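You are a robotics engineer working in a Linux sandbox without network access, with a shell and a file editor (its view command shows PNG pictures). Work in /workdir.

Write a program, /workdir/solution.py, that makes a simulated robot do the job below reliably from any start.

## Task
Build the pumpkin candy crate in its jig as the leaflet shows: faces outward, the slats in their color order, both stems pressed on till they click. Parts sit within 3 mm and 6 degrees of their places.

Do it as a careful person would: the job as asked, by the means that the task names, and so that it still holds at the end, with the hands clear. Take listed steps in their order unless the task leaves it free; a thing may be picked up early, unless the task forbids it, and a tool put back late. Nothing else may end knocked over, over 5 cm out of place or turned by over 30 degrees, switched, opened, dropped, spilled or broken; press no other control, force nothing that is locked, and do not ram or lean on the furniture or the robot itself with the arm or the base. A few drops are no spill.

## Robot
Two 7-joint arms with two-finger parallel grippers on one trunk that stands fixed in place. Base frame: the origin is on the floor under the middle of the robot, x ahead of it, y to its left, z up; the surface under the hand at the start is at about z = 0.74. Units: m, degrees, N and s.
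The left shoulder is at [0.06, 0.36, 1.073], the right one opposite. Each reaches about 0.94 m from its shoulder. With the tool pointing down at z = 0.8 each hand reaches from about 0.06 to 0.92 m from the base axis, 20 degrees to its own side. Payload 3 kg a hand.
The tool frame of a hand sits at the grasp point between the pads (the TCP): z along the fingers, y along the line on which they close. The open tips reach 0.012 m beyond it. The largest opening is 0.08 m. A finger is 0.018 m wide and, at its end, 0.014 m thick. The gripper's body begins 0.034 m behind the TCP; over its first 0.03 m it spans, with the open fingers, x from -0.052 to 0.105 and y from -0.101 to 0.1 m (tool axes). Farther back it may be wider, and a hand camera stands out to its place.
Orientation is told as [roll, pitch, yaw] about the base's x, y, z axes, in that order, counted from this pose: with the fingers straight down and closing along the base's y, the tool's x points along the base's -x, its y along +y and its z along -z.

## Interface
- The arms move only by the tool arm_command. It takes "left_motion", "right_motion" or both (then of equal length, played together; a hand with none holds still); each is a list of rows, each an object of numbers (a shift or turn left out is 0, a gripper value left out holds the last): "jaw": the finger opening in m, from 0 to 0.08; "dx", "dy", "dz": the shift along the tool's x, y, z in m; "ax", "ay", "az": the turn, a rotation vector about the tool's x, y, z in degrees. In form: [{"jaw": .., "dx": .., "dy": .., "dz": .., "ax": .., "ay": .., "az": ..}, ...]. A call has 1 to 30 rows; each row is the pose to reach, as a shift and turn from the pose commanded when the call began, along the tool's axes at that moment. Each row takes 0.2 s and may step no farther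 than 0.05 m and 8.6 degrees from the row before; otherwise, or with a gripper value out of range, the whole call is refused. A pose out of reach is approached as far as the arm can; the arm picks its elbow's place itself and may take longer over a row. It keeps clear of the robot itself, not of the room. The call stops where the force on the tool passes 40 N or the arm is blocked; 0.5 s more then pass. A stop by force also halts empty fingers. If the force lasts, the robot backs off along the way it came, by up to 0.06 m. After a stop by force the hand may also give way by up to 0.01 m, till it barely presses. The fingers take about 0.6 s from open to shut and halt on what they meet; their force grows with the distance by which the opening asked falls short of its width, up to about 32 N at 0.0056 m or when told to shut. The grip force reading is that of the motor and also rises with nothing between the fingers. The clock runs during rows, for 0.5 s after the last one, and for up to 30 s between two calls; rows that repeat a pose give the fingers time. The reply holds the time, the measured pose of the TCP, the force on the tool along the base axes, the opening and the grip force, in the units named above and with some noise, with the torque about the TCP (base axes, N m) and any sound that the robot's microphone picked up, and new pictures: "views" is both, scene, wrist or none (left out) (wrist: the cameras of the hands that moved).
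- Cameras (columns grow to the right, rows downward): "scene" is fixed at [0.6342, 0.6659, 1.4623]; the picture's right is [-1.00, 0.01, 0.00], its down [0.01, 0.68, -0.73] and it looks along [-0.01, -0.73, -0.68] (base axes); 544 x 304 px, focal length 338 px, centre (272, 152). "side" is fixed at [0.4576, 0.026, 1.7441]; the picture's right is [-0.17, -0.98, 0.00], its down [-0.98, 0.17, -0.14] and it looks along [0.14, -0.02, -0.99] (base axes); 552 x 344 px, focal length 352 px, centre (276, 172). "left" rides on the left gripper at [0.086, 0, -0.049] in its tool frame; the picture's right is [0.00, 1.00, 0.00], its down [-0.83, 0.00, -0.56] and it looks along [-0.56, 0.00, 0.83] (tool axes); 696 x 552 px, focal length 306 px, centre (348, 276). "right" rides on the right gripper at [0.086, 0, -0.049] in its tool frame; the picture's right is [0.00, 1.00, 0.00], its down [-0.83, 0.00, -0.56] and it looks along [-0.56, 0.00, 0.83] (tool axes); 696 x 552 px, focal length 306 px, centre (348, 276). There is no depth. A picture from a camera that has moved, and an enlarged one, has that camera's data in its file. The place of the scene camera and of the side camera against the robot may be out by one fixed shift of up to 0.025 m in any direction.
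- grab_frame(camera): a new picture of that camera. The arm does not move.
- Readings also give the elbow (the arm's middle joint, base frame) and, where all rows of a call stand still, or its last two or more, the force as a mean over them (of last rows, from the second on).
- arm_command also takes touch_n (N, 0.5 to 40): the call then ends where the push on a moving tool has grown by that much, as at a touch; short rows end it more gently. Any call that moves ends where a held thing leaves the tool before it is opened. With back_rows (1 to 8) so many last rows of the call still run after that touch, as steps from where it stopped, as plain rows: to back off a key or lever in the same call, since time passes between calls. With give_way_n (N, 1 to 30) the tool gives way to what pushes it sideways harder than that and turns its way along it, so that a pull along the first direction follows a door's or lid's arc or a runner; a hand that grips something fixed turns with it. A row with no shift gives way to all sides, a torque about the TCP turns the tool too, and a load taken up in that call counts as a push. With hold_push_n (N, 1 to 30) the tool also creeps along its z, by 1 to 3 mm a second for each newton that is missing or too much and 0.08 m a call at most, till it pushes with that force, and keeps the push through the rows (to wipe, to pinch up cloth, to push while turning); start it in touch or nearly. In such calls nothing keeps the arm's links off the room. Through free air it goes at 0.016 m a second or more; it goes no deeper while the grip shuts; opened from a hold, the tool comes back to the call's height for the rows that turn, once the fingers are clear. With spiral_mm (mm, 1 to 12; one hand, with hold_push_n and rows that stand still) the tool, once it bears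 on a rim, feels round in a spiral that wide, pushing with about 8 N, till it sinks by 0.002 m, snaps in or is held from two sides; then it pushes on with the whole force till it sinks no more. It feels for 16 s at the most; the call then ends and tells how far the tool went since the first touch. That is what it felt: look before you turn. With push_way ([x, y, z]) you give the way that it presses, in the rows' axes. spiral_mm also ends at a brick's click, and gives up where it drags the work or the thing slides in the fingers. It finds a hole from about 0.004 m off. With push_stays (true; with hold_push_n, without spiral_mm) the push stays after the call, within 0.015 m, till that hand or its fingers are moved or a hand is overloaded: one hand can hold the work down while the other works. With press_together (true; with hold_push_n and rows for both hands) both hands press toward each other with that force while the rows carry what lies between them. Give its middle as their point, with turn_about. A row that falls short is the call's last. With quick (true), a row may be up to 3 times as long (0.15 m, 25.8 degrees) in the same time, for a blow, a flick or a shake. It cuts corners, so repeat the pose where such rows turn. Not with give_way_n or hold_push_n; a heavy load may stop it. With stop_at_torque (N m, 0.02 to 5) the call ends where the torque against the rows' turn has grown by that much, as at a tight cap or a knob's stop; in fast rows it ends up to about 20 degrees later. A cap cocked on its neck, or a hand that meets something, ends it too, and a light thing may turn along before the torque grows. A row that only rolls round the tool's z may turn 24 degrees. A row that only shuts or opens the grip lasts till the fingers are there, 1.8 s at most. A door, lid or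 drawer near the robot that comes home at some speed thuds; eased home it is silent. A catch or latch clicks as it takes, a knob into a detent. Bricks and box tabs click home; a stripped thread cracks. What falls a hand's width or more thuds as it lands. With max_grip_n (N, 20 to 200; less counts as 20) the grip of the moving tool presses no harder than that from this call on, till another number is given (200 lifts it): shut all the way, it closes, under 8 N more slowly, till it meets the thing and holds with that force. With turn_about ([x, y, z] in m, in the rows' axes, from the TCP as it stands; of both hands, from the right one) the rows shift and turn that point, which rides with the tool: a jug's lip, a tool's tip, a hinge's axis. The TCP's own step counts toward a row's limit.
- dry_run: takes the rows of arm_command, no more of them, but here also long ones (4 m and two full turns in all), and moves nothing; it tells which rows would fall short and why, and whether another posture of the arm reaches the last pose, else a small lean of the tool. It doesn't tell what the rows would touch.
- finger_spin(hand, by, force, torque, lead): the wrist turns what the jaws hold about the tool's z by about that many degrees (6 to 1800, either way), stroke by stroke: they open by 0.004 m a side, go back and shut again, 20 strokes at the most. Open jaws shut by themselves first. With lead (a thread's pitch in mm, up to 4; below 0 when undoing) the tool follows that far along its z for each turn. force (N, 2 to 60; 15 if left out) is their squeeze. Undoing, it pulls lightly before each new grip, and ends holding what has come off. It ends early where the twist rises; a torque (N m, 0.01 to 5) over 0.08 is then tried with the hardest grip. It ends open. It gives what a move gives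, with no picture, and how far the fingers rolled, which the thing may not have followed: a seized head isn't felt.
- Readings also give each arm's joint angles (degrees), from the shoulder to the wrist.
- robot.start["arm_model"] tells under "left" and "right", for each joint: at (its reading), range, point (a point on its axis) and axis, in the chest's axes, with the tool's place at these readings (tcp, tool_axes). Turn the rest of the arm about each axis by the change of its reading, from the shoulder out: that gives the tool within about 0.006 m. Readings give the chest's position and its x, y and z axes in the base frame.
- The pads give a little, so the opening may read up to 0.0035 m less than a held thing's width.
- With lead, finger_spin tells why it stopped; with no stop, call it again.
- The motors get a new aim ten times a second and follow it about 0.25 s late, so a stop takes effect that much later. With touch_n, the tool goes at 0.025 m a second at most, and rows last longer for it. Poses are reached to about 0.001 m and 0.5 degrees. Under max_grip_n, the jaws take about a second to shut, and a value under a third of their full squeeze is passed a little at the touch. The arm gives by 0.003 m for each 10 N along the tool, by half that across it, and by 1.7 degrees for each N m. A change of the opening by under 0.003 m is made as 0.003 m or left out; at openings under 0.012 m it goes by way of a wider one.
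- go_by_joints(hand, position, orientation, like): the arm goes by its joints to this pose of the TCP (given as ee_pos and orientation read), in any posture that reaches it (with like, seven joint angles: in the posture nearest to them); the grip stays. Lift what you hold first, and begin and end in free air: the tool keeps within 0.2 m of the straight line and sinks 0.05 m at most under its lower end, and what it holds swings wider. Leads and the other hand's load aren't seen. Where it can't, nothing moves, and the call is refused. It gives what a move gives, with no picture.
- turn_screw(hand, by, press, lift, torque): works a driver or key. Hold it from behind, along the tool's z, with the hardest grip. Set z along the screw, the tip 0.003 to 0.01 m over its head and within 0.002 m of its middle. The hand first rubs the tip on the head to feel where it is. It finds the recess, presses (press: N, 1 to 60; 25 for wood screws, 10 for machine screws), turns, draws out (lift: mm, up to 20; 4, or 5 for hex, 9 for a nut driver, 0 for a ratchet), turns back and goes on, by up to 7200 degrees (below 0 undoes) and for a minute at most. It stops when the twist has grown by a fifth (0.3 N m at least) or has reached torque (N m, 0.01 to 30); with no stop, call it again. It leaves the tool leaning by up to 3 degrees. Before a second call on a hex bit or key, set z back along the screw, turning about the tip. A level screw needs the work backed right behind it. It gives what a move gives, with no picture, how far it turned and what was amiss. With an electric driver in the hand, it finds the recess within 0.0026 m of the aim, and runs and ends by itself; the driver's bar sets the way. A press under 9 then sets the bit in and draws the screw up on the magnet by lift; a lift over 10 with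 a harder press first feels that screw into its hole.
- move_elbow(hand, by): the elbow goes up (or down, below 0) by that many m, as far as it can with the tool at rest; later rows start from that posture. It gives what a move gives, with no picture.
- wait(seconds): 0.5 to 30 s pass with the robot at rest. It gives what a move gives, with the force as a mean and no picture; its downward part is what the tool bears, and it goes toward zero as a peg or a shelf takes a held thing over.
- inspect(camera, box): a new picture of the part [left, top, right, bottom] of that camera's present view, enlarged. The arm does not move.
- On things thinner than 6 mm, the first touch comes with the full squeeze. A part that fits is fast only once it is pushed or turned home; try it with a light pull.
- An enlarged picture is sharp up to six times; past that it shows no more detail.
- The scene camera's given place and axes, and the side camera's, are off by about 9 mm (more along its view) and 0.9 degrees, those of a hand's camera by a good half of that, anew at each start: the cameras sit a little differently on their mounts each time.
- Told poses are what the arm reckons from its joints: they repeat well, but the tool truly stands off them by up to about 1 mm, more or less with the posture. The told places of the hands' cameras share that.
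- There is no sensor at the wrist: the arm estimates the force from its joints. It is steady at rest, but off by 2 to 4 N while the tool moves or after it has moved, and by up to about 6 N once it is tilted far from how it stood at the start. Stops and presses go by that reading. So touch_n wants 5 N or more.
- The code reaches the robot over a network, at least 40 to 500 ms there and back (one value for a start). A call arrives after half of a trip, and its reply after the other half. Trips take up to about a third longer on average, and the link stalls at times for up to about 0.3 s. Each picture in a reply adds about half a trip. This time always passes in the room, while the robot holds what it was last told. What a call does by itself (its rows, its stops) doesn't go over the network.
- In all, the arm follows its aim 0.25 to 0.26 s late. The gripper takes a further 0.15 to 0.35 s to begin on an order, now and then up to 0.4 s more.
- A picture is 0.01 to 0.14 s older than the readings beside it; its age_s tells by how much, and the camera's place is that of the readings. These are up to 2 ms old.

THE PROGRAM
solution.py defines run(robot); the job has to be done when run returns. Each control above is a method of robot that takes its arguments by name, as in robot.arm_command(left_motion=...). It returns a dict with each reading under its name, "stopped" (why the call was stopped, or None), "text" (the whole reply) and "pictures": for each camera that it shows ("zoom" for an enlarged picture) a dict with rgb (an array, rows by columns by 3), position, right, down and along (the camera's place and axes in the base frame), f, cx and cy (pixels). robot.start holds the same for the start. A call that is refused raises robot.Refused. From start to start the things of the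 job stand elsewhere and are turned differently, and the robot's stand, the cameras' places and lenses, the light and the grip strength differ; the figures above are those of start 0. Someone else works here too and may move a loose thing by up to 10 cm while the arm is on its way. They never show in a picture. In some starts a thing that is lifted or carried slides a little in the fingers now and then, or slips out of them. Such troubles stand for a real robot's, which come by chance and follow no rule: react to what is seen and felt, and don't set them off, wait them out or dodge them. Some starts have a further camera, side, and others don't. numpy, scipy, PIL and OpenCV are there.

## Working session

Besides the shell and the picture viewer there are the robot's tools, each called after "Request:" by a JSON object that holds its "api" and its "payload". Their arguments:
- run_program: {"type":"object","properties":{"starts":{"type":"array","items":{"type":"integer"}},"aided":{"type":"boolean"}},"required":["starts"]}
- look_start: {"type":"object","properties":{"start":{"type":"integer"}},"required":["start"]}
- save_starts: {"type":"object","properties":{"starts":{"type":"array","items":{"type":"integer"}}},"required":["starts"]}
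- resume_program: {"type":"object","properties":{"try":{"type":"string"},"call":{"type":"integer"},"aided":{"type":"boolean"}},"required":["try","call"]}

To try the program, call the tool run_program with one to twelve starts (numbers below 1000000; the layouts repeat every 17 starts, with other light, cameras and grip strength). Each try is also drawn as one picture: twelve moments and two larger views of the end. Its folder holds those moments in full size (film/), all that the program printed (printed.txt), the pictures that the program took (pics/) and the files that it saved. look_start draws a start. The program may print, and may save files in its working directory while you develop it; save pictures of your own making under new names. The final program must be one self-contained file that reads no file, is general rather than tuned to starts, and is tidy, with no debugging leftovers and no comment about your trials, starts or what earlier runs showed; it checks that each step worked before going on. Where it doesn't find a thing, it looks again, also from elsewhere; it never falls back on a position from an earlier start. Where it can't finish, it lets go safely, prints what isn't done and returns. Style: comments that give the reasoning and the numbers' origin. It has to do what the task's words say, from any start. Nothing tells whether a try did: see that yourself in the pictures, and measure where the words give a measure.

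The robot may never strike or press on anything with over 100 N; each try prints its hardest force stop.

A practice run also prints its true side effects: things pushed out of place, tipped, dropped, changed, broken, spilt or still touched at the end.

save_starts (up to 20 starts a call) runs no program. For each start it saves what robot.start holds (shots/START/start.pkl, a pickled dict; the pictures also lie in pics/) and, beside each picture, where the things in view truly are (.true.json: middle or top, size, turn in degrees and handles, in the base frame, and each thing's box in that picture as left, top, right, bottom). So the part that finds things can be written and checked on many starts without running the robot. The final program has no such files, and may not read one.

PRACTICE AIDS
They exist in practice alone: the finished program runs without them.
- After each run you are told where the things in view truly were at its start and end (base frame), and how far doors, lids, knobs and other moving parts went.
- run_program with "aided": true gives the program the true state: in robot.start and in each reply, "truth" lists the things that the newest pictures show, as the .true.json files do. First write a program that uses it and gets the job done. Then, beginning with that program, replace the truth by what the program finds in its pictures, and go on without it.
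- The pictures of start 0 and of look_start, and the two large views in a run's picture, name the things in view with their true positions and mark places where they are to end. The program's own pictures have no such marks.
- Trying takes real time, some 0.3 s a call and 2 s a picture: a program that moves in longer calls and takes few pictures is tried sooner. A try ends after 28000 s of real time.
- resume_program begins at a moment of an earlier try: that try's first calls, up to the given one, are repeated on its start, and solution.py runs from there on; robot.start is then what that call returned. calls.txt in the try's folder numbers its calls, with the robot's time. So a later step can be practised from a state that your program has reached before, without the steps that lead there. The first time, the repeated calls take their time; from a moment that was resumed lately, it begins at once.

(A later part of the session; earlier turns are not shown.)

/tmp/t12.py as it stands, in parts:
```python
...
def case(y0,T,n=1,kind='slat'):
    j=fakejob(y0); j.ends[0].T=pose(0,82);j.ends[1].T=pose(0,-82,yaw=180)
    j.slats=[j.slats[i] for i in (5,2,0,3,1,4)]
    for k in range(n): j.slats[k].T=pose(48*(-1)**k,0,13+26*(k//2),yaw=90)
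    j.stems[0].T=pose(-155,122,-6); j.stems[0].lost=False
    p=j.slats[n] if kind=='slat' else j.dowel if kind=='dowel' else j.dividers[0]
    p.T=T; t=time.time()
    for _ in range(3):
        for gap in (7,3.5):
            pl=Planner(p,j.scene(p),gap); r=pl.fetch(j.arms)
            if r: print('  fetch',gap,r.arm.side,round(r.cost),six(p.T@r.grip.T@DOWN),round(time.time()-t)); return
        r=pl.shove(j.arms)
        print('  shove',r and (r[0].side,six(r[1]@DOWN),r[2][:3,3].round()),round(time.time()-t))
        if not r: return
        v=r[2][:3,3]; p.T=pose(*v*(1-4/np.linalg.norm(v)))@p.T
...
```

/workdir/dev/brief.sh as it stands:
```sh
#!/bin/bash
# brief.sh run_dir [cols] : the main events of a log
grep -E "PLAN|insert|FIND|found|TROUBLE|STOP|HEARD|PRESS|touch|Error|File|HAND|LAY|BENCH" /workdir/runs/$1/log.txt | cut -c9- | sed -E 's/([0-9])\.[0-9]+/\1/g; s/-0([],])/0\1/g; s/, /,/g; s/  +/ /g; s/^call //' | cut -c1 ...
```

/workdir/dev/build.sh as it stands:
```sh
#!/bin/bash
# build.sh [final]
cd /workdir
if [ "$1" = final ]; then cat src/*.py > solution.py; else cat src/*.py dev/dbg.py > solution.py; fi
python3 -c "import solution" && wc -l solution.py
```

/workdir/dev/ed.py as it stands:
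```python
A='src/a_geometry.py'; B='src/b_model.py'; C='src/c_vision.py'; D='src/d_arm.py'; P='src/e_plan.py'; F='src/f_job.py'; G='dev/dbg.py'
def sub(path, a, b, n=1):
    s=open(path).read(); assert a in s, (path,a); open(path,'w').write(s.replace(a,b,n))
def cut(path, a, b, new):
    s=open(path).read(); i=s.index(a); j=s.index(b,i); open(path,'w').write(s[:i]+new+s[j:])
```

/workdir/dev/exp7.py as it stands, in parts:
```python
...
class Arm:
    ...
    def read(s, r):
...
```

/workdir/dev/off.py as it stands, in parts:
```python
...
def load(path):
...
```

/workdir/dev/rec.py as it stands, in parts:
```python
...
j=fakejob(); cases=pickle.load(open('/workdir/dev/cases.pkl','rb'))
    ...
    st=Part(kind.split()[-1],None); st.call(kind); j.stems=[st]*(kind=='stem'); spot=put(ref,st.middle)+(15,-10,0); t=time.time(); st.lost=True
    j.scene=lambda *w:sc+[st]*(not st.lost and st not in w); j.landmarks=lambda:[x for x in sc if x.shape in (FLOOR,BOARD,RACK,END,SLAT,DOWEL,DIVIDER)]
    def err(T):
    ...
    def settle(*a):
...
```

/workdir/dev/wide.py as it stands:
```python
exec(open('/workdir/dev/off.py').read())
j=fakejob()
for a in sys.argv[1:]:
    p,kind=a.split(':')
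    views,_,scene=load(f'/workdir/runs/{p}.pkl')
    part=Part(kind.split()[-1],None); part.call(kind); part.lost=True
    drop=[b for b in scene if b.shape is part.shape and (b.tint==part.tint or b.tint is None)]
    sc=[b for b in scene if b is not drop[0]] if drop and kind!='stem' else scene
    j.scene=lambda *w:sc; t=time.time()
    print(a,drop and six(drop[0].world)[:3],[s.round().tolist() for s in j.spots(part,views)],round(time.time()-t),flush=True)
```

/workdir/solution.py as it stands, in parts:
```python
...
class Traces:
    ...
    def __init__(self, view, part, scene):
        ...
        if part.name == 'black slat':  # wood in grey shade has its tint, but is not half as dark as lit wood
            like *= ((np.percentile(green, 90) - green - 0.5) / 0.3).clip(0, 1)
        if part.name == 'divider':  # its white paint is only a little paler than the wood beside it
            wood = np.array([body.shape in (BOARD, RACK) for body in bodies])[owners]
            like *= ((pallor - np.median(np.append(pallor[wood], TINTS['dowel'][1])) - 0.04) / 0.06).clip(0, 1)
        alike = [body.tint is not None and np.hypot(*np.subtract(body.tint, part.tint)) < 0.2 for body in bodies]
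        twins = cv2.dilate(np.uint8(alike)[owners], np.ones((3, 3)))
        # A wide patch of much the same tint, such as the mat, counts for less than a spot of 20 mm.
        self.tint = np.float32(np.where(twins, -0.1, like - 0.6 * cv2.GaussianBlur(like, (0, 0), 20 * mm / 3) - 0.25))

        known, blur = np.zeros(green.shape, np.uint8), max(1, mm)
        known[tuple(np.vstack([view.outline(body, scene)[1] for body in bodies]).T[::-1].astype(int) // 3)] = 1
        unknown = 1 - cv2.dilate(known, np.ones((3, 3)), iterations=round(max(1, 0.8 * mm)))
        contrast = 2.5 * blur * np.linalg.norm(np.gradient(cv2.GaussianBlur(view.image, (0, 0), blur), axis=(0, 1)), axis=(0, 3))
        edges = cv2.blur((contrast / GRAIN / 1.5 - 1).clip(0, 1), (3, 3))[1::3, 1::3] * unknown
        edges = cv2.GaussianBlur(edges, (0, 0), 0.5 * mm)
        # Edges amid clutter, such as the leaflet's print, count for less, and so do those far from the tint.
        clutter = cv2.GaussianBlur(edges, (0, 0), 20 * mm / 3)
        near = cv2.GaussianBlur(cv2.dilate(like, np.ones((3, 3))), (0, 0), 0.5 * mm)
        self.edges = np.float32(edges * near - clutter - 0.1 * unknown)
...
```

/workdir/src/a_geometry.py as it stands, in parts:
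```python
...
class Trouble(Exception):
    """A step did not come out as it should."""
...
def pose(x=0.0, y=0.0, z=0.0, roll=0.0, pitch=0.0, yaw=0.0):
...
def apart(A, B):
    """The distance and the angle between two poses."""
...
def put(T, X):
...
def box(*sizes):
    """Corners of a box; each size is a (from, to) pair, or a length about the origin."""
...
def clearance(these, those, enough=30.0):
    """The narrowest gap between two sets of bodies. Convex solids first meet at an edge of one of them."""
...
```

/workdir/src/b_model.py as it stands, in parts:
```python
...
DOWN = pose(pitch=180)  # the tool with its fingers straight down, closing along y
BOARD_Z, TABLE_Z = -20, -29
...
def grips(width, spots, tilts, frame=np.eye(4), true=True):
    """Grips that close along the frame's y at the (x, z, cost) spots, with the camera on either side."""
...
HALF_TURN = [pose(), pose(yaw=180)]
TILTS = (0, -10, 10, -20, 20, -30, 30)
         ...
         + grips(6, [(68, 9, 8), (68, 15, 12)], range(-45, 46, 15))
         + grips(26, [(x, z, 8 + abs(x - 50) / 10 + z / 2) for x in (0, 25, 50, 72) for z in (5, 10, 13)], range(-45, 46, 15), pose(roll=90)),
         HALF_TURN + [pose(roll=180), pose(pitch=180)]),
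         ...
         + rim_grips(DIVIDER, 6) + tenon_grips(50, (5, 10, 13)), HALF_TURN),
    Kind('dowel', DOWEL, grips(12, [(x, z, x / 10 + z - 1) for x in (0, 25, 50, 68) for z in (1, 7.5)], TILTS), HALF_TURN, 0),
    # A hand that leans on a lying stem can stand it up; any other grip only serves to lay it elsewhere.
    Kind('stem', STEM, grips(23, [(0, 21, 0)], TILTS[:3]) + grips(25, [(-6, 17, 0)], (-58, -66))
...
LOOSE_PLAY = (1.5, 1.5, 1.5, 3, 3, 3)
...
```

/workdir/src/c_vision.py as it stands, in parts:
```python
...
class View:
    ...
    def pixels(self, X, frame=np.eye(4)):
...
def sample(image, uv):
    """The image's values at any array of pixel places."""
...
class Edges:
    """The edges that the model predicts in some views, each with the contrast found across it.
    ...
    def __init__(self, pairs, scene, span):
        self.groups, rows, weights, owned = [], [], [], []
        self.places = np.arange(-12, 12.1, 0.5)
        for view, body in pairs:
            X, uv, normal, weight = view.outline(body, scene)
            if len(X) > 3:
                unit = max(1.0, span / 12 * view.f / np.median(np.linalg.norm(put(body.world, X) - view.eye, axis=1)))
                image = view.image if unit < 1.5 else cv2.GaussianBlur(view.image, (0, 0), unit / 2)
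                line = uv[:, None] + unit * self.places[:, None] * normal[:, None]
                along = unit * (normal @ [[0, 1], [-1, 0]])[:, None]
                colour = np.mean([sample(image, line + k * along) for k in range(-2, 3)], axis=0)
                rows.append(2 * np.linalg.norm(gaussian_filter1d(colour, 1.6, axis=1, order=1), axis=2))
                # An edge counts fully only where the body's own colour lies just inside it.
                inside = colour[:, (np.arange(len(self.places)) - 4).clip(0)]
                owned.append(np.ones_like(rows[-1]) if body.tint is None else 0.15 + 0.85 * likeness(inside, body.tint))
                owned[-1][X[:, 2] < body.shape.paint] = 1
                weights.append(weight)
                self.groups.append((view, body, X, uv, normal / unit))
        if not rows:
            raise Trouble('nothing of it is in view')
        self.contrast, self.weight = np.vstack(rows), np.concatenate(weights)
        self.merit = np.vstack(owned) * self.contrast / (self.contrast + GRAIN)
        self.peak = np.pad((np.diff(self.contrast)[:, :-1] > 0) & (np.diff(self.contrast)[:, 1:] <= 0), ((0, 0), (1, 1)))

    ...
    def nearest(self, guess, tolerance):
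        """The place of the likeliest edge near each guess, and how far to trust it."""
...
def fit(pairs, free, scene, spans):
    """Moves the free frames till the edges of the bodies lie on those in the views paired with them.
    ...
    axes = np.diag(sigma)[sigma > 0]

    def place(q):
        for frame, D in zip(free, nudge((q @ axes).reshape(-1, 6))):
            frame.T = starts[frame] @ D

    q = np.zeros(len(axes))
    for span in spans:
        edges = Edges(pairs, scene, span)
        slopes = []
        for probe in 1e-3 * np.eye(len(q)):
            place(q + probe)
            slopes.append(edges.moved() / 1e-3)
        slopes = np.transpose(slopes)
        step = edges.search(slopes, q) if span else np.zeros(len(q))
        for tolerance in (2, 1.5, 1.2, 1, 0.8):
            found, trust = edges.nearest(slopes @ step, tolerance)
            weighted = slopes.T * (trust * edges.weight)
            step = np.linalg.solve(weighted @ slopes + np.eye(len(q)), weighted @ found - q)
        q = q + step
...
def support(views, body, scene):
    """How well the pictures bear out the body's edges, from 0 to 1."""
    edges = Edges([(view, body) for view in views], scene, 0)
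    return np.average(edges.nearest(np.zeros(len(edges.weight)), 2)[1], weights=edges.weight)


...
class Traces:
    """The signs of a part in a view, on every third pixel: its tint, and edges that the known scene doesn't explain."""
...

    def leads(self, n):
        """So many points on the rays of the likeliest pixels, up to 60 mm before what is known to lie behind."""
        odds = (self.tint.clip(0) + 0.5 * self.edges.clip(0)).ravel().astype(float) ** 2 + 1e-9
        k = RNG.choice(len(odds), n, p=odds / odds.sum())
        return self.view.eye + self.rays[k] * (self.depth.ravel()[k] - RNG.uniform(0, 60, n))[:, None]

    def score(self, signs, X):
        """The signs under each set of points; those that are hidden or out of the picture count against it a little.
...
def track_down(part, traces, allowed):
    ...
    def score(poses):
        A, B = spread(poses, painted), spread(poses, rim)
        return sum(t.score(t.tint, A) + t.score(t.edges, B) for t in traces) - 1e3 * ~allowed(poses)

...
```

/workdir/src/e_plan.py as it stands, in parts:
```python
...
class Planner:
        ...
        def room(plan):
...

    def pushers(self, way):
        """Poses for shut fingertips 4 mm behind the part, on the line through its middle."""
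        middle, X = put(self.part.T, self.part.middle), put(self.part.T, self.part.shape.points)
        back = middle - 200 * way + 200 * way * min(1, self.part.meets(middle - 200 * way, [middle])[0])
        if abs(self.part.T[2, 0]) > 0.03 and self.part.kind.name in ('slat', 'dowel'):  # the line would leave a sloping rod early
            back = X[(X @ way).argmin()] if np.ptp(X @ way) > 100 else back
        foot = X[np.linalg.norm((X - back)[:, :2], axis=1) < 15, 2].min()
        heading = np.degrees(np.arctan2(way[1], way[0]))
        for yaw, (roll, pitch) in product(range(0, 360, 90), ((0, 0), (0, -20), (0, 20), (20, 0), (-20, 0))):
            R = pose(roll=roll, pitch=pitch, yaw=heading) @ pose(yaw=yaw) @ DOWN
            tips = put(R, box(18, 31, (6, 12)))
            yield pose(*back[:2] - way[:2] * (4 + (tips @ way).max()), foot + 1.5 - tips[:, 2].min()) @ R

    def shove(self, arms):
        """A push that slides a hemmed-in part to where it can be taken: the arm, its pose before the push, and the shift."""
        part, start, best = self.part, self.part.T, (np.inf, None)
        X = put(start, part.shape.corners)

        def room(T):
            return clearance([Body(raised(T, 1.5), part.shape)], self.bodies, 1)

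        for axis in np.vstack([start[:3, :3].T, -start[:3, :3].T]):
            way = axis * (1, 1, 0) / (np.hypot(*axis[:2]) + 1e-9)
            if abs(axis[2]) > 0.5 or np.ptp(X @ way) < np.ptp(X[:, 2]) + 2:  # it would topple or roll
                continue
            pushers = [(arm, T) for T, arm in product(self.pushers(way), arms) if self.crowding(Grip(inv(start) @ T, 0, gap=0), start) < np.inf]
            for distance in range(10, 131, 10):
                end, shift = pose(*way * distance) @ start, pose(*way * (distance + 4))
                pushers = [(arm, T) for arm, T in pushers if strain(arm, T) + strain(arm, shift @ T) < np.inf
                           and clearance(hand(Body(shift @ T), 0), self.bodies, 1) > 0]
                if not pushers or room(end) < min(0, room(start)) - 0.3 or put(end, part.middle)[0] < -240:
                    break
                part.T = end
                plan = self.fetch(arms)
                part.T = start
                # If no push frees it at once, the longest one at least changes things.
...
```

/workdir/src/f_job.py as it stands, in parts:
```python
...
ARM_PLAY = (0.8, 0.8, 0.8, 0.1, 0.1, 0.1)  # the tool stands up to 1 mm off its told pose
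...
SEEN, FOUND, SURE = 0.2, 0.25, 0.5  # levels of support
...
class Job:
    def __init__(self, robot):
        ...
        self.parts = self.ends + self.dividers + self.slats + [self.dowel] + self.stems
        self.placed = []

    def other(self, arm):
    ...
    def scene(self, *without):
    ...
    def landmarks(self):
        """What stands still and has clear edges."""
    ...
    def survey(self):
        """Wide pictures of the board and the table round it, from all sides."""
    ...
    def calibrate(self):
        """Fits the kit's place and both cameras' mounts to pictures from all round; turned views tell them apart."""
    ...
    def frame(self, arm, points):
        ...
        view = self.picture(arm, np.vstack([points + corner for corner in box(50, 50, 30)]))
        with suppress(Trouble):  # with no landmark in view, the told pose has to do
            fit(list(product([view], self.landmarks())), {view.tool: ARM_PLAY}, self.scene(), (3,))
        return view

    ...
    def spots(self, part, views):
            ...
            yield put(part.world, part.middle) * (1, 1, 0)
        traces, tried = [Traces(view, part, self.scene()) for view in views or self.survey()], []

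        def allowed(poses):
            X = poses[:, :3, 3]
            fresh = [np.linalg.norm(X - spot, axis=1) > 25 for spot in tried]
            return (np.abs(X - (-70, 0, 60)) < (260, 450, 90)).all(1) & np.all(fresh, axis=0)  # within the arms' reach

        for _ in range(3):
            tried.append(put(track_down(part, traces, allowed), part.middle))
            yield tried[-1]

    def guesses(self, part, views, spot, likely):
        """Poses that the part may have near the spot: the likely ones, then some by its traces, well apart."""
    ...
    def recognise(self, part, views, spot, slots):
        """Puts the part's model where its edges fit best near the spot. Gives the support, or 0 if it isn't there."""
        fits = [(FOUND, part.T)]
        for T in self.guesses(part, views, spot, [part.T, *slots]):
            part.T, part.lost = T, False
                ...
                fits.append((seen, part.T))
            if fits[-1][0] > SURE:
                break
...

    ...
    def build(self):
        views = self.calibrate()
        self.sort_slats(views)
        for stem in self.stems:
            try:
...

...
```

View /tmp/a.png

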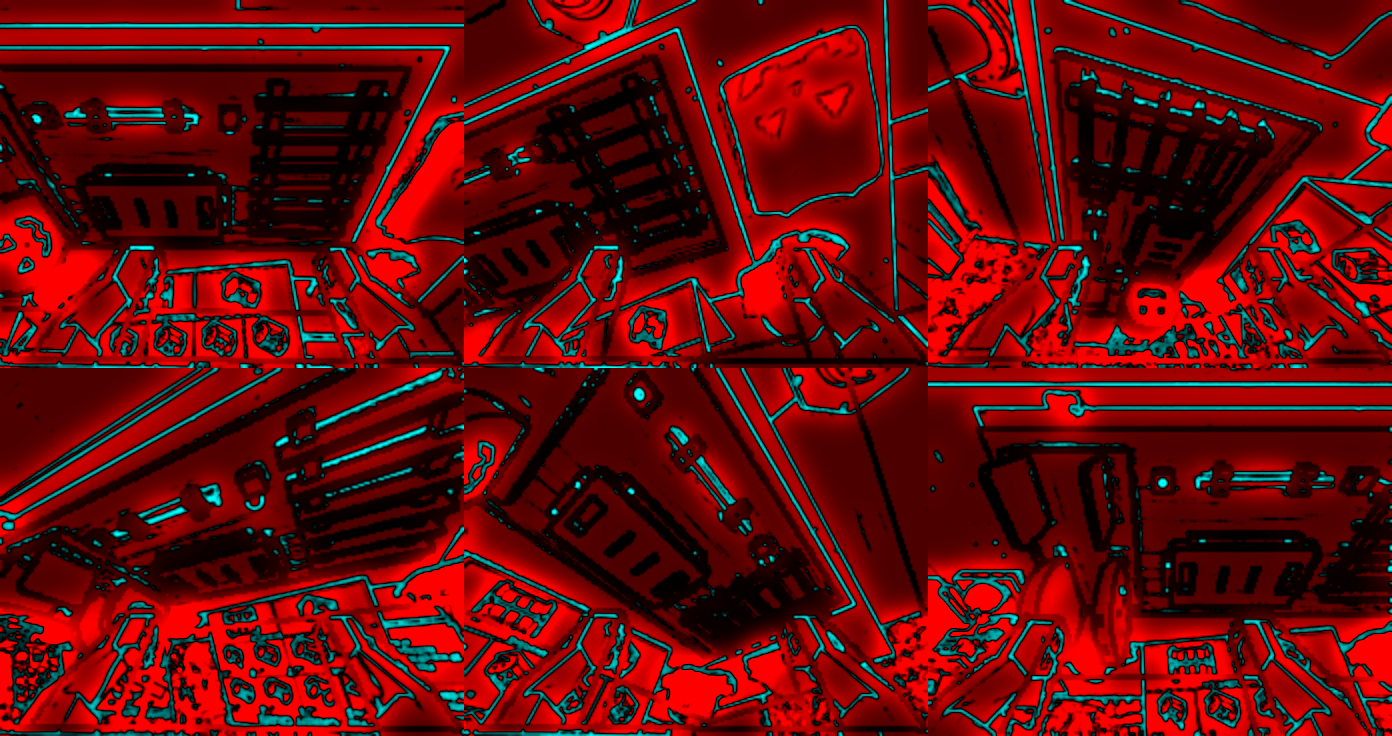

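```bash
cd /workdir && cat > /tmp/e5.py <<'E'
exec(open('dev/ed.py').read())
sub(C,"20 * mm / 3) - 0.25))\n","20 * mm / 3) - 0.25))\n        if part.name == 'dowel':  # bare wood, like the board: only its edges tell\n            self.tint *= 0\n")
E
python3 /tmp/e5.py; export OMP_NUM_THREADS=1 OPENBLAS_NUM_THREADS=1; python3 dev/wide.py 022_start24/v001:dowel & python3 dev/wide.py 022_start23/v001:dowel; wait; dev/build.sh && echo "BENCH.update(divider=1, dowel=1, again_dowel=3, again_divider=2, seed=2)" >> solution.py
```

```text
022_start24/v001:dowel [-156.0, 0.0, -4.0] [[-156.0, 1.0, -7.0], [-158.0, 34.0, -11.0], [-157.0, -45.0, -8.0]] 21
022_start23/v001:dowel [-156.0, 0.0, -4.0] [[-157.0, -2.0, -3.0], [-156.0, -46.0, -8.0], [-156.0, 36.0, -5.0]] 21
1628 solution.py
```

Request:
{"api": "run_program", "payload": {"starts": [24,23], "aided": true}}

```text
start 24: the program ran to its end; ended at 1852 s after 1029 calls; force stops 0; side effects: cr divider2 on the floor; picture: runs/023_start24/film.png
truly, at the start (base frame, m): pumpkin end middle [0.766, -0.28, 0.815], turned 90.0 degrees; crate divider middle [0.606, -0.28, 0.794], turned -90.0 degrees; pumpkin end middle [0.766, -0.365, 0.815], turned -90.0 degrees; crate divider middle [0.606, -0.365, 0.794], turned -90.0 degrees; black crate slat middle [0.66, 0.145, 0.765], turned -90.0 degrees; black crate slat middle [0.786, 0.145, 0.765], turned -90.0 degrees; green crate slat middle [0.576, 0.145, 0.765], turned -90.0 degrees; green crate slat middle [0.702, 0.145, 0.765], turned -90.0 degrees; purple crate slat middle [0.618, 0.145, 0.765], turned -90.0 degrees; purple crate slat middle [0.744, 0.145, 0.765], turned -90.0 degrees; dowel handle middle [0.595, -0.09, 0.765], turned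 -90.0 degrees; pumpkin stem middle [0.596, 0.032, 0.772], turned -90.0 degrees; pumpkin stem middle [0.519, -0.316, 0.751], turned 176.0 degrees; crate assembly board middle [0.701, -0.09, 0.753], turned -90.0 degrees; crate floor middle [0.751, -0.09, 0.759], turned -90.0 degrees; folded orange t-shirt middle [0.706, 0.395, 0.771], turned -89.0 degrees
truly, at the end (base frame, m): pumpkin end middle [0.752, -0.008, 0.817], turned 90.0 degrees; crate divider middle [0.636, -0.201, 0.762], turned -128.0 degrees; pumpkin end middle [0.752, -0.172, 0.817], turned -90.0 degrees; crate divider middle [-0.452, -0.363, 0.003], turned -174.0 degrees; black crate slat middle [0.799, -0.09, 0.782], turned -90.0 degrees; black crate slat middle [0.703, -0.09, 0.782], turned -90.0 degrees; green crate slat middle [0.8, -0.089, 0.808], turned -90.0 degrees; green crate slat middle [0.704, -0.09, 0.808], turned -90.0 degrees; purple crate slat middle [0.799, -0.089, 0.834], turned -90.0 degrees; purple crate slat middle [0.704, -0.09, 0.834], turned -90.0 degrees; dowel handle middle [0.668, -0.131, 0.761], turned -82.0 degrees; pumpkin stem middle [0.752, -0.176, 0.89], turned -90.0 degrees; pumpkin stem middle [0.752, -0.003, 0.89], turned -137.0 degrees
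placed 10 calls 1029 cpu 498 | OUBLE the fingers did not close on it | [  366] call 737 TROUBLE it slipped from the fingers | [  427] call 855 TROUBLE no hand can get at it | [  437] call 873 TROUBLE no hand can get at it | [  448] call 891 TROUBLE no hand can get at it | [  459] call 909 TROUBLE no hand can get at it | [  469] call 927 TROUBLE no hand can get at it | [  469] call 927 TROUBLE the dowel could not be put in place

start 23: the program ran to its end; ended at 1265 s after 660 calls; force stops 0; side effects: none; picture: runs/023_start23/film.png
truly, at the start (base frame, m): pumpkin end middle [0.766, -0.13, 0.815], turned 90.0 degrees; crate divider middle [0.606, -0.13, 0.794], turned -90.0 degrees; pumpkin end middle [0.766, -0.215, 0.815], turned -90.0 degrees; crate divider middle [0.606, -0.215, 0.794], turned -90.0 degrees; black crate slat middle [0.66, 0.295, 0.765], turned -90.0 degrees; black crate slat middle [0.786, 0.295, 0.765], turned -90.0 degrees; green crate slat middle [0.576, 0.295, 0.765], turned -90.0 degrees; green crate slat middle [0.702, 0.295, 0.765], turned -90.0 degrees; purple crate slat middle [0.618, 0.295, 0.765], turned -90.0 degrees; purple crate slat middle [0.744, 0.295, 0.765], turned -90.0 degrees; dowel handle middle [0.595, 0.06, 0.765], turned -90.0 degrees; pumpkin stem middle [0.596, 0.182, 0.772], turned -90.0 degrees; pumpkin stem middle [0.733, -0.287, 0.751], turned -87.0 degrees; pumpkin lid middle [0.786, -0.365, 0.777], turned -90.0 degrees; plywood bat middle [0.858, -0.365, 0.776], turned -90.0 degrees; crate floor middle [0.751, 0.06, 0.759], turned -90.0 degrees
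truly, at the end (base frame, m): pumpkin end middle [0.751, 0.143, 0.817], turned 90.0 degrees; crate divider middle [0.606, -0.13, 0.794], turned -90.0 degrees; pumpkin end middle [0.751, -0.021, 0.817], turned -90.0 degrees; crate divider middle [0.606, -0.215, 0.794], turned -90.0 degrees; black crate slat middle [0.703, 0.06, 0.782], turned -90.0 degrees; black crate slat middle [0.799, 0.061, 0.782], turned -90.0 degrees; green crate slat middle [0.577, 0.297, 0.765], turned -90.0 degrees; green crate slat middle [0.799, 0.061, 0.808], turned -90.0 degrees; purple crate slat middle [0.618, 0.295, 0.765], turned -90.0 degrees; purple crate slat middle [0.744, 0.295, 0.765], turned -90.0 degrees; dowel handle middle [0.595, 0.06, 0.765], turned -90.0 degrees; pumpkin stem middle [0.596, 0.182, 0.772], turned -90.0 degrees; pumpkin stem middle [0.733, -0.287, 0.751], turned -87.0 degrees
placed 5 calls 660 cpu 395 | f it is in view | [  387] call 658 TROUBLE nothing of it is in view | [  389] call 658 TROUBLE nothing of it is in view | [  393] call 658 TROUBLE nothing of it is in view | [  395] call 658 TROUBLE nothing of it is in view | [  395] call 658 TROUBLE it is nowhere to be seen | [  395] call 658 TROUBLE the green slat could not be put in place | Not finished: the green slat could not be put in place
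```

```bash
cd /workdir; dev/brief.sh 023_start23 170 | grep -v "nothing of it" | tail -22 | head -12;  grep -B3 -A14 -m1 "FIND green" runs/023_start23/log.txt | cut -c1-130; echo; dev/brief.sh 023_start24 170 | grep -A70 -m1 "BENCH DROP" | grep -vE "nothing of it|found \[" | cut -c1-150
```

```text
 found centre [ 35. 237. -4.] truth [([35,237,-4],-90,0)]
172 PLAN black slat left cost 17 drop 4 w 6 grip [47,0,12,0,0,180] from [34,284,8,1,0,-89] to [47,47,29,0,0,-90] slack 79 23
180 insert black slat left cost 8 drop 4 w 6 grip [47,0,12,0,0,180] from [34,283,33,1,0,-90] to [47,47,29,0,0,-89] slack 82 23
207 PLAN black slat left cost 11 drop 0 w 6 grip [47,0,12,0,15,180] from [-91,282,8,0,15,-90] to [-47,47,25,0,15,-89] slack 194 90
214 insert black slat left cost 0 drop 0 w 6 grip [47,0,12,0,15,180] from [-90,281,32,0,15,-89] to [-47,47,25,0,15,-89] slack 197 90
247 PLAN green slat left cost 3 drop 0 w 6 grip [32,0,9,0,-10,180] from [-49,267,5,0,-10,-90] to [48,32,48,0,-10,-90] slack 157 30
254 insert green slat left cost 0 drop 0 w 6 grip [32,0,9,0,-10,180] from [-48,267,29,0,-10,-90] to [48,32,48,0,-10,-90] slack 160 30
279 PLAN green slat left cost 2 drop 0 w 6 grip [32,0,9,0,0,180] from [-175,267,5,0,0,-90] to [-47,32,48,0,0,-89] slack 280 108
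 STOP stopped in row 6 (left hand): the held thing left the tool; the commanded pose is now the measured one
285 TROUBLE it slipped from the fingers
288 FIND green slat
307 PLAN green slat left cost 3 drop 0 w 6 grip [32,0,-9,-180,0,-180] from [-307,514,82,-39,0,-91] to [-47,32,48,0,0,-89] slack 232 108
[  120] call 285 TROUBLE it slipped from the fingers
Trouble with the green slat: it slipped from the fingers.
[  122]   regroup [751.3, 60.3, 768.9, 0.0, -0.1, -0.0]
[  122] call 288 FIND green slat
[  123]   close-ups of [-174.  234.    0.] 4
[  126]   v045 sup 0.35 green slat [-174.8, 236.5, 0.2, -0.1, -1.1, 90.1] bias [ 0.1  0.3 -0.1] [ 0.8  0.1 -0.6]
[  127]   v046 sup 0.48 green slat [-174.4, 237.1, -4.2, -0.2, 0.0, 90.0] bias [ 0.3  0.6 -0.8] [ 0.8  0.4 -0.6]
[  130]   v047 sup 0.48 green slat [-174.4, 237.1, -4.2, 179.8, -0.0, 90.1] bias [ 0.4  1.  -1.3] [ 0.8  0.4 -0.6]
[  134]   v048 sup 0.32 green slat [-165.8, 235.2, -21.2, -53.6, 0.0, 90.0] bias [ 0.4  1.3 -1.7] [ 0.8  0.4 -0.8]
[  137]   v049 sup 0.32 green slat [-172.2, 230.5, -26.2, 10.9, 2.6, -89.5] bias [ 0.5  1.3 -2.1] [ 0.8  0.4 -0.9]
[  139] call 300 TROUBLE nothing of it is in view
[  139] call 300 TROUBLE nothing of it is in view
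Trouble with the green slat: nothing of it is in view.
[  141]   regroup [751.3, 60.3, 768.9, 0.0, -0.1, -0.0]
[  141] call 307 PLAN green slat left cost 3.3 drop 0 w 6 grip [32.0, -0.0, -9.0, -180.0, 0.0, -180.0] from [-307.8, 514.1, 82.9, 
[  142]   v050 sup 0.02 green slat [-313.8, 482.3, 76.2, -140.4, 0.8, 88.9] bias [ 0.2 -0.2  0.5]
[  142] call 309 TROUBLE it is not where it was
Trouble with the green slat: it is not where it was.

362 BENCH DROP divider at [-144,-189,83,0,0,0] 2 21
 BENCH truth [([-144,-190,26],-90,0),([-145,-275,26],-90,0)]
364 TROUBLE it slipped from the fingers
367 FIND divider
 found centre [-144. -190. 26.] truth [([-144,-190,26],-90,0)]
385 PLAN divider right cost 8 drop 10 w 6 grip [0,0,73,0,0,0] from [-144,-189,71,0,0,0] to [0,24,83,0,0,0] slack 254 56
394 insert divider right cost 8 drop 10 w 6 grip [0,0,73,0,0,0] from [-145,-189,96,0,0,0] to [0,24,83,0,0,0] slack 257 56
397 BENCH DROP divider at [-44,-42,143,0,0,0] 14 21
 BENCH truth [([-121,-77,30],-88,54),([-145,-275,26],-90,0)]
399 TROUBLE it slipped from the fingers
402 FIND divider
 found centre [221. -0. 13.] truth [([-121,-77,30],-88,54)]
474 TROUBLE no hand can get at it
476 FIND divider
 found centre [220. 1. 13.] truth [([-121,-77,30],-88,54)]
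489 TROUBLE no hand can get at it
491 FIND divider
 found centre [220. 1. 13.] truth [([-121,-77,30],-88,54)]
503 TROUBLE no hand can get at it
505 FIND divider
 found centre [220. 1. 13.] truth [([-121,-77,30],-88,54)]
518 TROUBLE no hand can get at it
520 FIND divider
 found centre [220. 1. 14.] truth [([-121,-77,30],-88,54)]
533 TROUBLE no hand can get at it
533 TROUBLE the divider could not be put in place
BENCH gives up on divider [([-121,-77,30],-88,54),([-145,-275,26],-90,0)]
539 PLAN divider right cost 8 drop 10 w 6 grip [0,0,73,0,0,0] from [-145,-275,71,0,0,0] to [0,-24,83,0,0,0] slack 260 74
550 insert divider right cost 8 drop 10 w 6 grip [0,0,73,0,0,0] from [-144,-274,95,0,0,0] to [0,-24,83,0,0,0] slack 263 74
 HEARD thud,thud
553 BENCH DROP divider at [-87,-174,142,0,0,0] 11 23
 BENCH truth [([-121,-77,30],-88,54),([-1203,-273,-765],-174,90)]
555 TROUBLE it slipped from the fingers
558 FIND divider
 found centre [220. 0. 13.] truth [([-121,-77,30],-88,54)]
622 TROUBLE no hand can get at it
624 FIND divider
 found centre [220. 0. 14.] truth [([-121,-77,30],-88,54)]
637 TROUBLE no hand can get at it
639 FIND divider
 found centre [221. 1. 13.] truth [([-121,-77,30],-88,54)]
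651 TROUBLE no hand can get at it
653 FIND divider
 found centre [222. 1. 12.] truth [([-121,-77,30],-88,54)]
666 TROUBLE no hand can get at it
668 FIND divider
 found centre [222. 1. 12.] truth [([-121,-77,30],-88,54)]
681 TROUBLE no hand can get at it
683 FIND divider
 found centre [220. 1. 13.] truth [([-121,-77,30],-88,54)]
695 TROUBLE no hand can get at it
695 TROUBLE the divider could not be put in place
BENCH gives up on divider [([-121,-77,30],-88,54),([-1203,-273,-765],-174,90)]
697 PLAN dowel right cost 1 drop 0 w 12 grip [0,0,1,0,0,0] from [-156,0,-3,0,0,90] to [0,0,105,0,0,90] slack 198 64
 touch right [0 0 0]
704 TROUBLE the fingers did not close on it
707 FIND dowel
 found centre [-151. -0. 0.] truth [([-151,0,0],-95,116)]
```

```bash
cd /workdir && grep -A28 -m1 "call 402 FIND" runs/023_start24/log.txt | grep -v " J " | cut -c9-100; dev/brief.sh 023_start24 170 | grep -A22 -m1 "FIND dowel" | grep -vE "nothing of it" | cut -c1-150
```

```text
call 402 FIND divider
  close-ups of [-46. -42.   0.] 0
  survey v067
  close-ups of [184. -60.   2.] 2
  v068 sup 0.45 divider [223.5, 30.1, 45.9, -143.7, -18.4, 118.8] bias [ 0.1  0.1 -0.1] [ 0.
  v069 sup 0.40 divider [263.4, -143.2, 32.7, 146.5, 10.0, -71.2] bias [ 0.2  0.2 -0.4] [ 0.
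  v070 sup 0.29 divider [267.7, -154.4, -7.7, -48.6, -40.4, 16.4] bias [ 0.1  0.2 -0.2] [ 1.
  v071 sup 0.27 divider [227.1, 26.5, 41.8, -160.3, -45.0, 177.5] bias [ 0.1  0.1 -0.2] [ 1.
  close-ups of [ 241. -144.    1.] 0
  close-ups of [179.  59.  27.] 4
  v072 sup 0.45 divider [225.9, -28.1, 11.6, -93.9, -60.3, 9.7] bias [ 0.   0.1 -0.7] [-0.1 
  v073 sup 0.33 divider [230.1, 36.3, 35.6, 150.3, -0.3, -81.3] bias [ 0.3  0.6 -1.3] [-0.  
  v074 sup 0.40 divider [233.5, 3.0, 37.2, 151.5, -2.1, -82.7] bias [-0.   0.6 -1.2] [ 0.1  
  v075 sup 0.33 divider [212.6, 61.2, 11.6, -89.7, 60.1, -171.0] bias [ 0.2  0.8 -1.7] [ 0.1
  close-ups of [221.  11.   9.] 0
  close-ups of [179.  -0.  37.] 4
  v076 sup 0.42 divider [223.3, -27.2, 14.2, -93.9, -60.9, 9.7] bias [ 0.3 -0.2 -0.9] [ 0.1 
  v077 sup 0.45 divider [224.2, -27.4, 13.7, 92.5, 61.1, -170.3] bias [ 0.5 -0.3 -1. ] [ 0.2
  v078 sup 0.33 divider [230.6, 35.7, 35.4, 150.0, 0.1, -81.0] bias [ 0.3 -0.4 -1.2] [ 0.1  
  v079 sup 0.38 divider [232.7, 3.2, 37.8, -151.9, 2.8, 96.6] bias [ 0.4 -0.4 -1.1] [ 0.2  0
  v080 sup 0.31 divider [221.2, 6.4, 11.7, -89.9, -60.0, 8.9] bias [ 0.4 -0.4 -1.3] [ 0.1  0
  v081 sup 0.16 divider [224.7, -26.9, -0.7, 89.9, 37.0, -171.2] bias [ 0.3 -0.4 -1.3] [ 0.1
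  found [224.2, -27.4, 13.7, 92.5, 61.1, -170.3] axis [-0.13  0.99 -0.02]
  found centre [221.  -0.  13.] truth [([-121.0, -77.0, 30.0], -88.0, 54)]
call 474 TROUBLE no hand can get at it
707 FIND dowel
 found [-151,0,0,0,-3,85] axis [-0. -0 1. ]
 found centre [-151. -0. 0.] truth [([-151,0,0],-95,116)]
725 PLAN dowel right cost 9 drop 0 w 12 grip [-25,0,1,0,0,0] from [-153,-25,0,0,-3,85] to [0,-24,105,0,0,89] slack 212 73
732 insert dowel right cost 0 drop 0 w 12 grip [-25,0,1,0,0,0] from [-153,-25,24,0,-3,85] to [0,-24,105,0,0,89] slack 217 73
735 BENCH DROP dowel at [-36,0,132,0,0,88] 11 15
 BENCH truth [([-112,7,-9],-89,26)]
737 TROUBLE it slipped from the fingers
740 FIND dowel
 found [-112,6,-9,0,3,91] axis [-0. 0 1. ]
 found centre [-112. 7. -10.] truth [([-112,7,-9],-89,26)]
834 PLAN PUSH left [-114,106,-3,0,-20,1] [2,-64,0]
 touch left [ 0 -0 3]
838 FIND dowel
 found [-82,-41,-7,0,4,97] axis [-0 0 1. ]
 found centre [-83. -41. -8.] truth [([-83,-41,-7],-82,150)]
855 TROUBLE no hand can get at it
857 FIND dowel
 found [-83,-41,-7,0,3,98] axis [-0 0 1. ]
 found centre [-83. -41. -7.] truth [([-83,-41,-7],-82,150)]
873 TROUBLE no hand can get at it
875 FIND dowel
 found [-83,-41,-7,0,3,98] axis [-0 0 1. ]
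```

```bash
cd /workdir
cat > /tmp/e6.py <<'E'
exec(open('dev/ed.py').read())
sub(C,"        self.groups, rows, weights, owned = [], [], [], []\n        self.places = np.arange(-12, 12.1, 0.5)\n","        self.groups, rows, weights, owned = [], [], [], []\n        self.places = np.arange(-12, 12.1, 0.5)\n")
sub(C,"        if not rows:\n            raise Trouble('nothing of it is in view')\n","        if not rows:\n            return\n")
sub(C,"        edges = Edges(pairs, scene, span)\n","        edges = Edges(pairs, scene, span)\n        if not edges.groups:\n            return\n")
sub(C,"    return np.average(edges.nearest(np.zeros(len(edges.weight)), 2)[1], weights=edges.weight)","    return np.average(edges.nearest(np.zeros(len(edges.weight)), 2)[1], weights=edges.weight) if edges.groups else 0")
sub(F,"""        with suppress(Trouble):  # with no landmark in view, the told pose has to do
            fit(list(product([view], self.landmarks())), {view.tool: ARM_PLAY}, self.scene(), (3,))
""","""        fit(list(product([view], self.landmarks())), {view.tool: ARM_PLAY}, self.scene(), (3,))
""")
cut(F,"        fits = [(FOUND, part.T)]\n","            if fits[-1][0] > SURE",'''        fits, tools = [(FOUND, part.T)], [view.tool.T for view in views]
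        for T in self.guesses(part, views, spot, [part.T, *slots]):
            part.T, part.lost = T, False
            seen = self.settle(part, views, LOOSE_PLAY)
            for view, tool in zip(views, tools):  # a wrong guess must not bend the next one
                view.tool.T = tool
            # A true fit neither hovers nor cuts into anything, though it may lie on a thing that isn't modelled.
            if all(np.linalg.norm(put(slot, part.middle) - put(part.T, part.middle)) > 3 for slot in slots):
                seen -= 0.04 * np.clip(abs(clearance([part], self.scene(part))) - 2.5, 0, 5)
            fits.append((seen, part.T))
''')
sub(C,"    def leads(self, n):",'''    def discount(self, earlier):
        """Strikes out what an earlier picture already showed on the table round the board."""
        X = (self.view.eye + self.rays * self.depth.reshape(-1, 1)).reshape(*self.depth.shape, 3)
        uv, beside = (earlier.view.pixels(X) - 1) / 3, X[..., 2] < BOARD_Z - 3
        for now, then in ((self.tint, earlier.tint), (self.edges, earlier.edges)):
            now[beside & (sample(cv2.dilate(then, np.ones((5, 5))), uv) > 0)] = -0.1

    def leads(self, n):''')
sub(C,"        return sum(t.score(t.tint, A) + t.score(t.edges, B) for t in traces) - 1e3 * ~allowed(poses)",
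"        in_reach = (np.abs(poses[:, :3, 3] - (-70, 0, 60)) < (260, 450, 90)).all(1)\n        return sum(t.score(t.tint, A) + t.score(t.edges, B) for t in traces) - 1e3 * ~(in_reach & allowed(poses))")
cut(F,"        traces, tried = [Traces(view, part, self.scene()) for view in views or","        for _ in range(3):\n            tried",'''        traces, tried = [Traces(view, part, self.scene()) for view in views or self.survey()], []
        for trace in traces if part.T is not None else []:
            earlier = min(self.first_views, key=lambda view: apart(view.tool.world, trace.view.tool.world) @ (1, 5))
            trace.discount(Traces(earlier, part, self.scene()))

        def allowed(poses):
            return np.all([np.linalg.norm(poses[:, :3, 3] - spot, axis=1) > part.size / 2 for spot in tried], axis=0)

''')
sub(F,"        views = self.calibrate()\n","        views = self.first_views = self.calibrate()\n")
sub(F,"        self.placed = []\n","        self.placed, self.first_views = [], []\n")
cut(P,"    def pushers(self, way):","    def shove(",'''    def pushers(self, way):
        """Poses for shut fingertips 4 mm behind the part's tail, upright or leaning."""
        middle, X = put(self.part.T, self.part.middle), put(self.part.T, self.part.shape.points)
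        in_line = X[np.abs((X - middle) @ np.cross(way, (0, 0, 1))) < 14]  # with the tips, as they push at its middle
        tail = in_line[in_line @ way < (in_line @ way).min() + 3]
        back = middle + way * ((tail @ way).min() - middle @ way)
        heading = np.degrees(np.arctan2(way[1], way[0]))
        for yaw, roll, pitch in product(range(0, 360, 90), (0, -20, 20, -40, 40), (0, -20, 20)):
            R = pose(roll=roll, pitch=pitch, yaw=heading) @ pose(yaw=yaw) @ DOWN
            tips = put(R, box(18, 31, (6, 12)))
            centre = tips.mean(0) - way * (tips.mean(0) @ way)
            yield pose(*(back - centre - way * (4 + (tips @ way).max()))[:2], tail[:, 2].min() + 1.5 - tips[:, 2].min()) @ R

''')
sub(B,"for z in (1, 7.5)], TILTS), HALF_TURN, 0)","for z in (1, 7.5)], TILTS)\n         + grips(12, [(70, z, 12) for z in (3, 7.5)], (-60, -45, 45, 60)), HALF_TURN, 0)")
sub(B,"for z in (5, 10, 13)], range(-45, 46, 15), pose(roll=90))","for z in (5, 10, 13)], range(-60, 61, 15), pose(roll=90))")
sub('dev/wide.py',"    j.scene=lambda","    j.first_views=load(f'/workdir/runs/{p[:-3]}001.pkl')[0]; part.T=pose(0,0,300) if p[-3:]!='001' else None\n    j.scene=lambda")
sub('dev/wide.py',"if drop and kind!='stem' else","if drop and kind!='stem' and p[-3:]=='001' else")
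E
python3 /tmp/e6.py; dev/build.sh; grep survey runs/023_start24/log.txt; export OMP_NUM_THREADS=1 OPENBLAS_NUM_THREADS=1; cat /tmp/t12.py
```

```text
1640 solution.py
[    5]   survey v001
[  130]   survey v067
[  265]   survey v111
[  385]   survey v158
exec(open('dev/off.py').read())
def case(y0,T,n=1,kind='slat'):
    j=fakejob(y0); j.ends[0].T=pose(0,82);j.ends[1].T=pose(0,-82,yaw=180)
    j.slats=[j.slats[i] for i in (5,2,0,3,1,4)]
    for k in range(n): j.slats[k].T=pose(48*(-1)**k,0,13+26*(k//2),yaw=90)
    j.stems[0].T=pose(-155,122,-6); j.stems[0].lost=False
    p=j.slats[n] if kind=='slat' else j.dowel if kind=='dowel' else j.dividers[0]
    p.T=T; t=time.time()
    for _ in range(3):
        for gap in (7,3.5):
            pl=Planner(p,j.scene(p),gap); r=pl.fetch(j.arms)
            if r: print('  fetch',gap,r.arm.side,round(r.cost),six(p.T@r.grip.T@DOWN),round(time.time()-t)); return
        r=pl.shove(j.arms)
        print('  shove',r and (r[0].side,six(r[1]@DOWN),r[2][:3,3].round()),round(time.time()-t))
        if not r: return
        v=r[2][:3,3]; p.T=pose(*v*(1-4/np.linalg.norm(v)))@p.T
for a in [(-90,pose(-104,84,-17,roll=90,yaw=99)),(10,pose(-75,235,-4,roll=90,yaw=90)),(10,pose(-107,235,-4,roll=90,yaw=90)),(10,pose(-100,0,-17,roll=90,yaw=90),3),(10,pose(-95,0,-14,yaw=90),6,'dowel'),(10,pose(-10,10,3,roll=90,yaw=10),0)]:
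    print(six(a[1])); case(*a)
```

```bash
cd /workdir && export OMP_NUM_THREADS=1 OPENBLAS_NUM_THREADS=1; sed -i 's/^for a in \[(-90/for a in [(-90,pose(-83,-41,-7,pitch=3,yaw=98),6,"dowel"),(-90,pose(-112,7,-14,yaw=90),6,"dowel"),(60,pose(-69,0,-2,yaw=90),6,"dowel"),(60,pose(85,0,-14,yaw=90),6,"dowel"),(-90/' /tmp/t12.py; (python3 dev/wide.py 023_start24/v067:divider 023_start24/v158:dowel > /tmp/r1.txt 2>&1 & timeout 560 python3 /tmp/t12.py > /tmp/r2.txt 2>&1; wait); cat /tmp/r1.txt /tmp/r2.txt | cut -c1-160
```

```text
023_start24/v067:divider [-145.0, -275.0, -2.0] [[-1.0, -0.0, 0.0], [-131.0, -82.0, 35.0], [-102.0, -66.0, 4.0], [-117.0, -111.0, 2.0]] 24
023_start24/v158:dowel [] [[-1.0, 0.0, 0.0], [-113.0, 7.0, -15.0], [-115.0, 93.0, -14.0], [-115.0, -71.0, 3.0]] 22
[-83.0, -41.0, -7.0, 0.0, 3.0, 98.0]
  shove None 3
[-112.0, 7.0, -14.0, 0.0, 0.0, 90.0]
  shove ('left', [-115.1, 106.5, -4.1, 0.0, -20.0, -0.0], array([ -0., -74.,  -0.])) 11
  fetch 7 right 21 [-112.0, -131.0, -6.5, 0.0, -0.0, 90.0] 12
[-69.0, 0.0, -2.0, 0.0, 0.0, 90.0]
  shove None 2
[85.0, 0.0, -14.0, 0.0, 0.0, 90.0]
  shove None 1
[-104.0, 84.0, -17.0, 90.0, 0.0, 99.0]
  fetch 3.5 left 23 [-107.9, 108.7, -4.0, 0.0, -0.0, -81.0] 3
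[-75.0, 235.0, -4.0, 90.0, 0.0, 90.0]
  shove ('left', [-75.5, 144.6, 8.9, 0.0, -20.0, -90.0], array([ 0., 54.,  0.])) 21
  fetch 7 left 10 [-75.0, 335.0, 1.0, 0.0, -0.0, -90.0] 21
[-107.0, 235.0, -4.0, 90.0, 0.0, 90.0]
  shove ('left', [-107.5, 142.0, 6.5, 0.0, -0.0, -90.0], array([ 0., 54.,  0.])) 26
  fetch 7 left 10 [-107.0, 335.0, 1.0, 0.0, -0.0, -90.0] 26
[-100.0, 0.0, -17.0, 90.0, 0.0, 90.0]
  shove ('left', [-126.0, -0.6, -6.5, 0.0, -0.0, -0.0], array([14., -0.,  0.])) 7
  shove None 12
[-95.0, 0.0, -14.0, 0.0, 0.0, 90.0]
  shove ('right', [-100.8, 99.0, 0.9, -25.4, 37.2, 164.0], array([ -0., -24.,  -0.])) 4
  shove ('right', [-100.8, 79.5, -3.5, -0.0, 40.0, 180.0], array([ -0., -54.,  -0.])) 12
  fetch 7 left 17 [-95.0, -120.0, -6.5, 0.0, -0.0, -90.0] 13
[-10.0, 10.0, 3.0, 90.0, 0.0, 10.0]
  fetch 7 left 23 [-80.9, -2.5, 8.0, -0.0, 45.0, -170.0] 1
```

```bash
cd /workdir && export OMP_NUM_THREADS=1 OPENBLAS_NUM_THREADS=1; cat > /tmp/e7.py <<'E'
exec(open('dev/ed.py').read())
sub(P,"(0, -20, 20, -40, 40), (0, -20, 20))","(0, -15, 15, -30, 30, -45, 45), (0, -20, 20))")
sub(P,"room(end) < min(0, room(start)) - 0.3","room(end) < -3")
E
python3 /tmp/e7.py; cp src/e_plan.py /tmp/e_plan.bak; python3 - <<'E'
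exec(open('/workdir/dev/ed.py').read())
import os; os.chdir('/workdir')
sub(P,"                if not pushers or room","                print('     way',way.round(1),distance,len(pushers),round(room(end),1)) if not pushers or room(end)<-3 or distance==130 else 0\n                if not pushers or room")
E
sed 's/^for a in \[.*/for a in [(-90,pose(-83,-41,-7,pitch=3,yaw=98),6,"dowel"),(10,pose(-100,0,-17,roll=90,yaw=90),3),(10,pose(-92,20,-17,roll=90,yaw=90),3)]:/' /tmp/t12.py > /tmp/t12b.py; timeout 560 python3 /tmp/t12b.py; cp /tmp/e_plan.bak src/e_plan.py
```

```text
[-83.0, -41.0, -7.0, 0.0, 3.0, 98.0]
     way [-0.1  1.  -0. ] 10 0 -0.8
     way [ 0.1 -1.   0. ] 40 6 -3.3
  shove ('left', [-101.4, 57.0, -0.7, 0.0, -30.0, 8.0], array([  3., -24.,   0.])) 7
  fetch 7 right 21 [-70.8, -127.7, 4.0, 0.0, 7.0, -82.0] 9
[-100.0, 0.0, -17.0, 90.0, 0.0, 90.0]
     way [0. 1. 0.] 40 0 1
     way [ 1. -0.  0.] 20 24 -4.5
     way [-0. -1. -0.] 90 2 -7.5
     way [-1.  0. -0.] 10 0 1
  shove ('left', [-105.0, 99.5, -3.6, 0.0, -30.0, -0.0], array([ -0., -74.,  -0.])) 19
  fetch 7 left 16 [-100.0, -120.0, -4.0, 0.0, -0.0, -90.0] 19
[-92.0, 20.0, -17.0, 90.0, 0.0, 90.0]
     way [0. 1. 0.] 80 4 -4.5
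     way [ 1. -0.  0.] 10 24 -6.0
     way [-0. -1. -0.] 110 2 -7.5
     way [-1.  0. -0.] 10 0 1
  shove ('left', [-94.8, -77.4, -0.1, 20.6, 14.1, -174.8], array([ 0., 54.,  0.])) 24
  fetch 7 right 17 [-92.0, 120.0, -4.0, -0.0, -0.0, 90.0] 25
```

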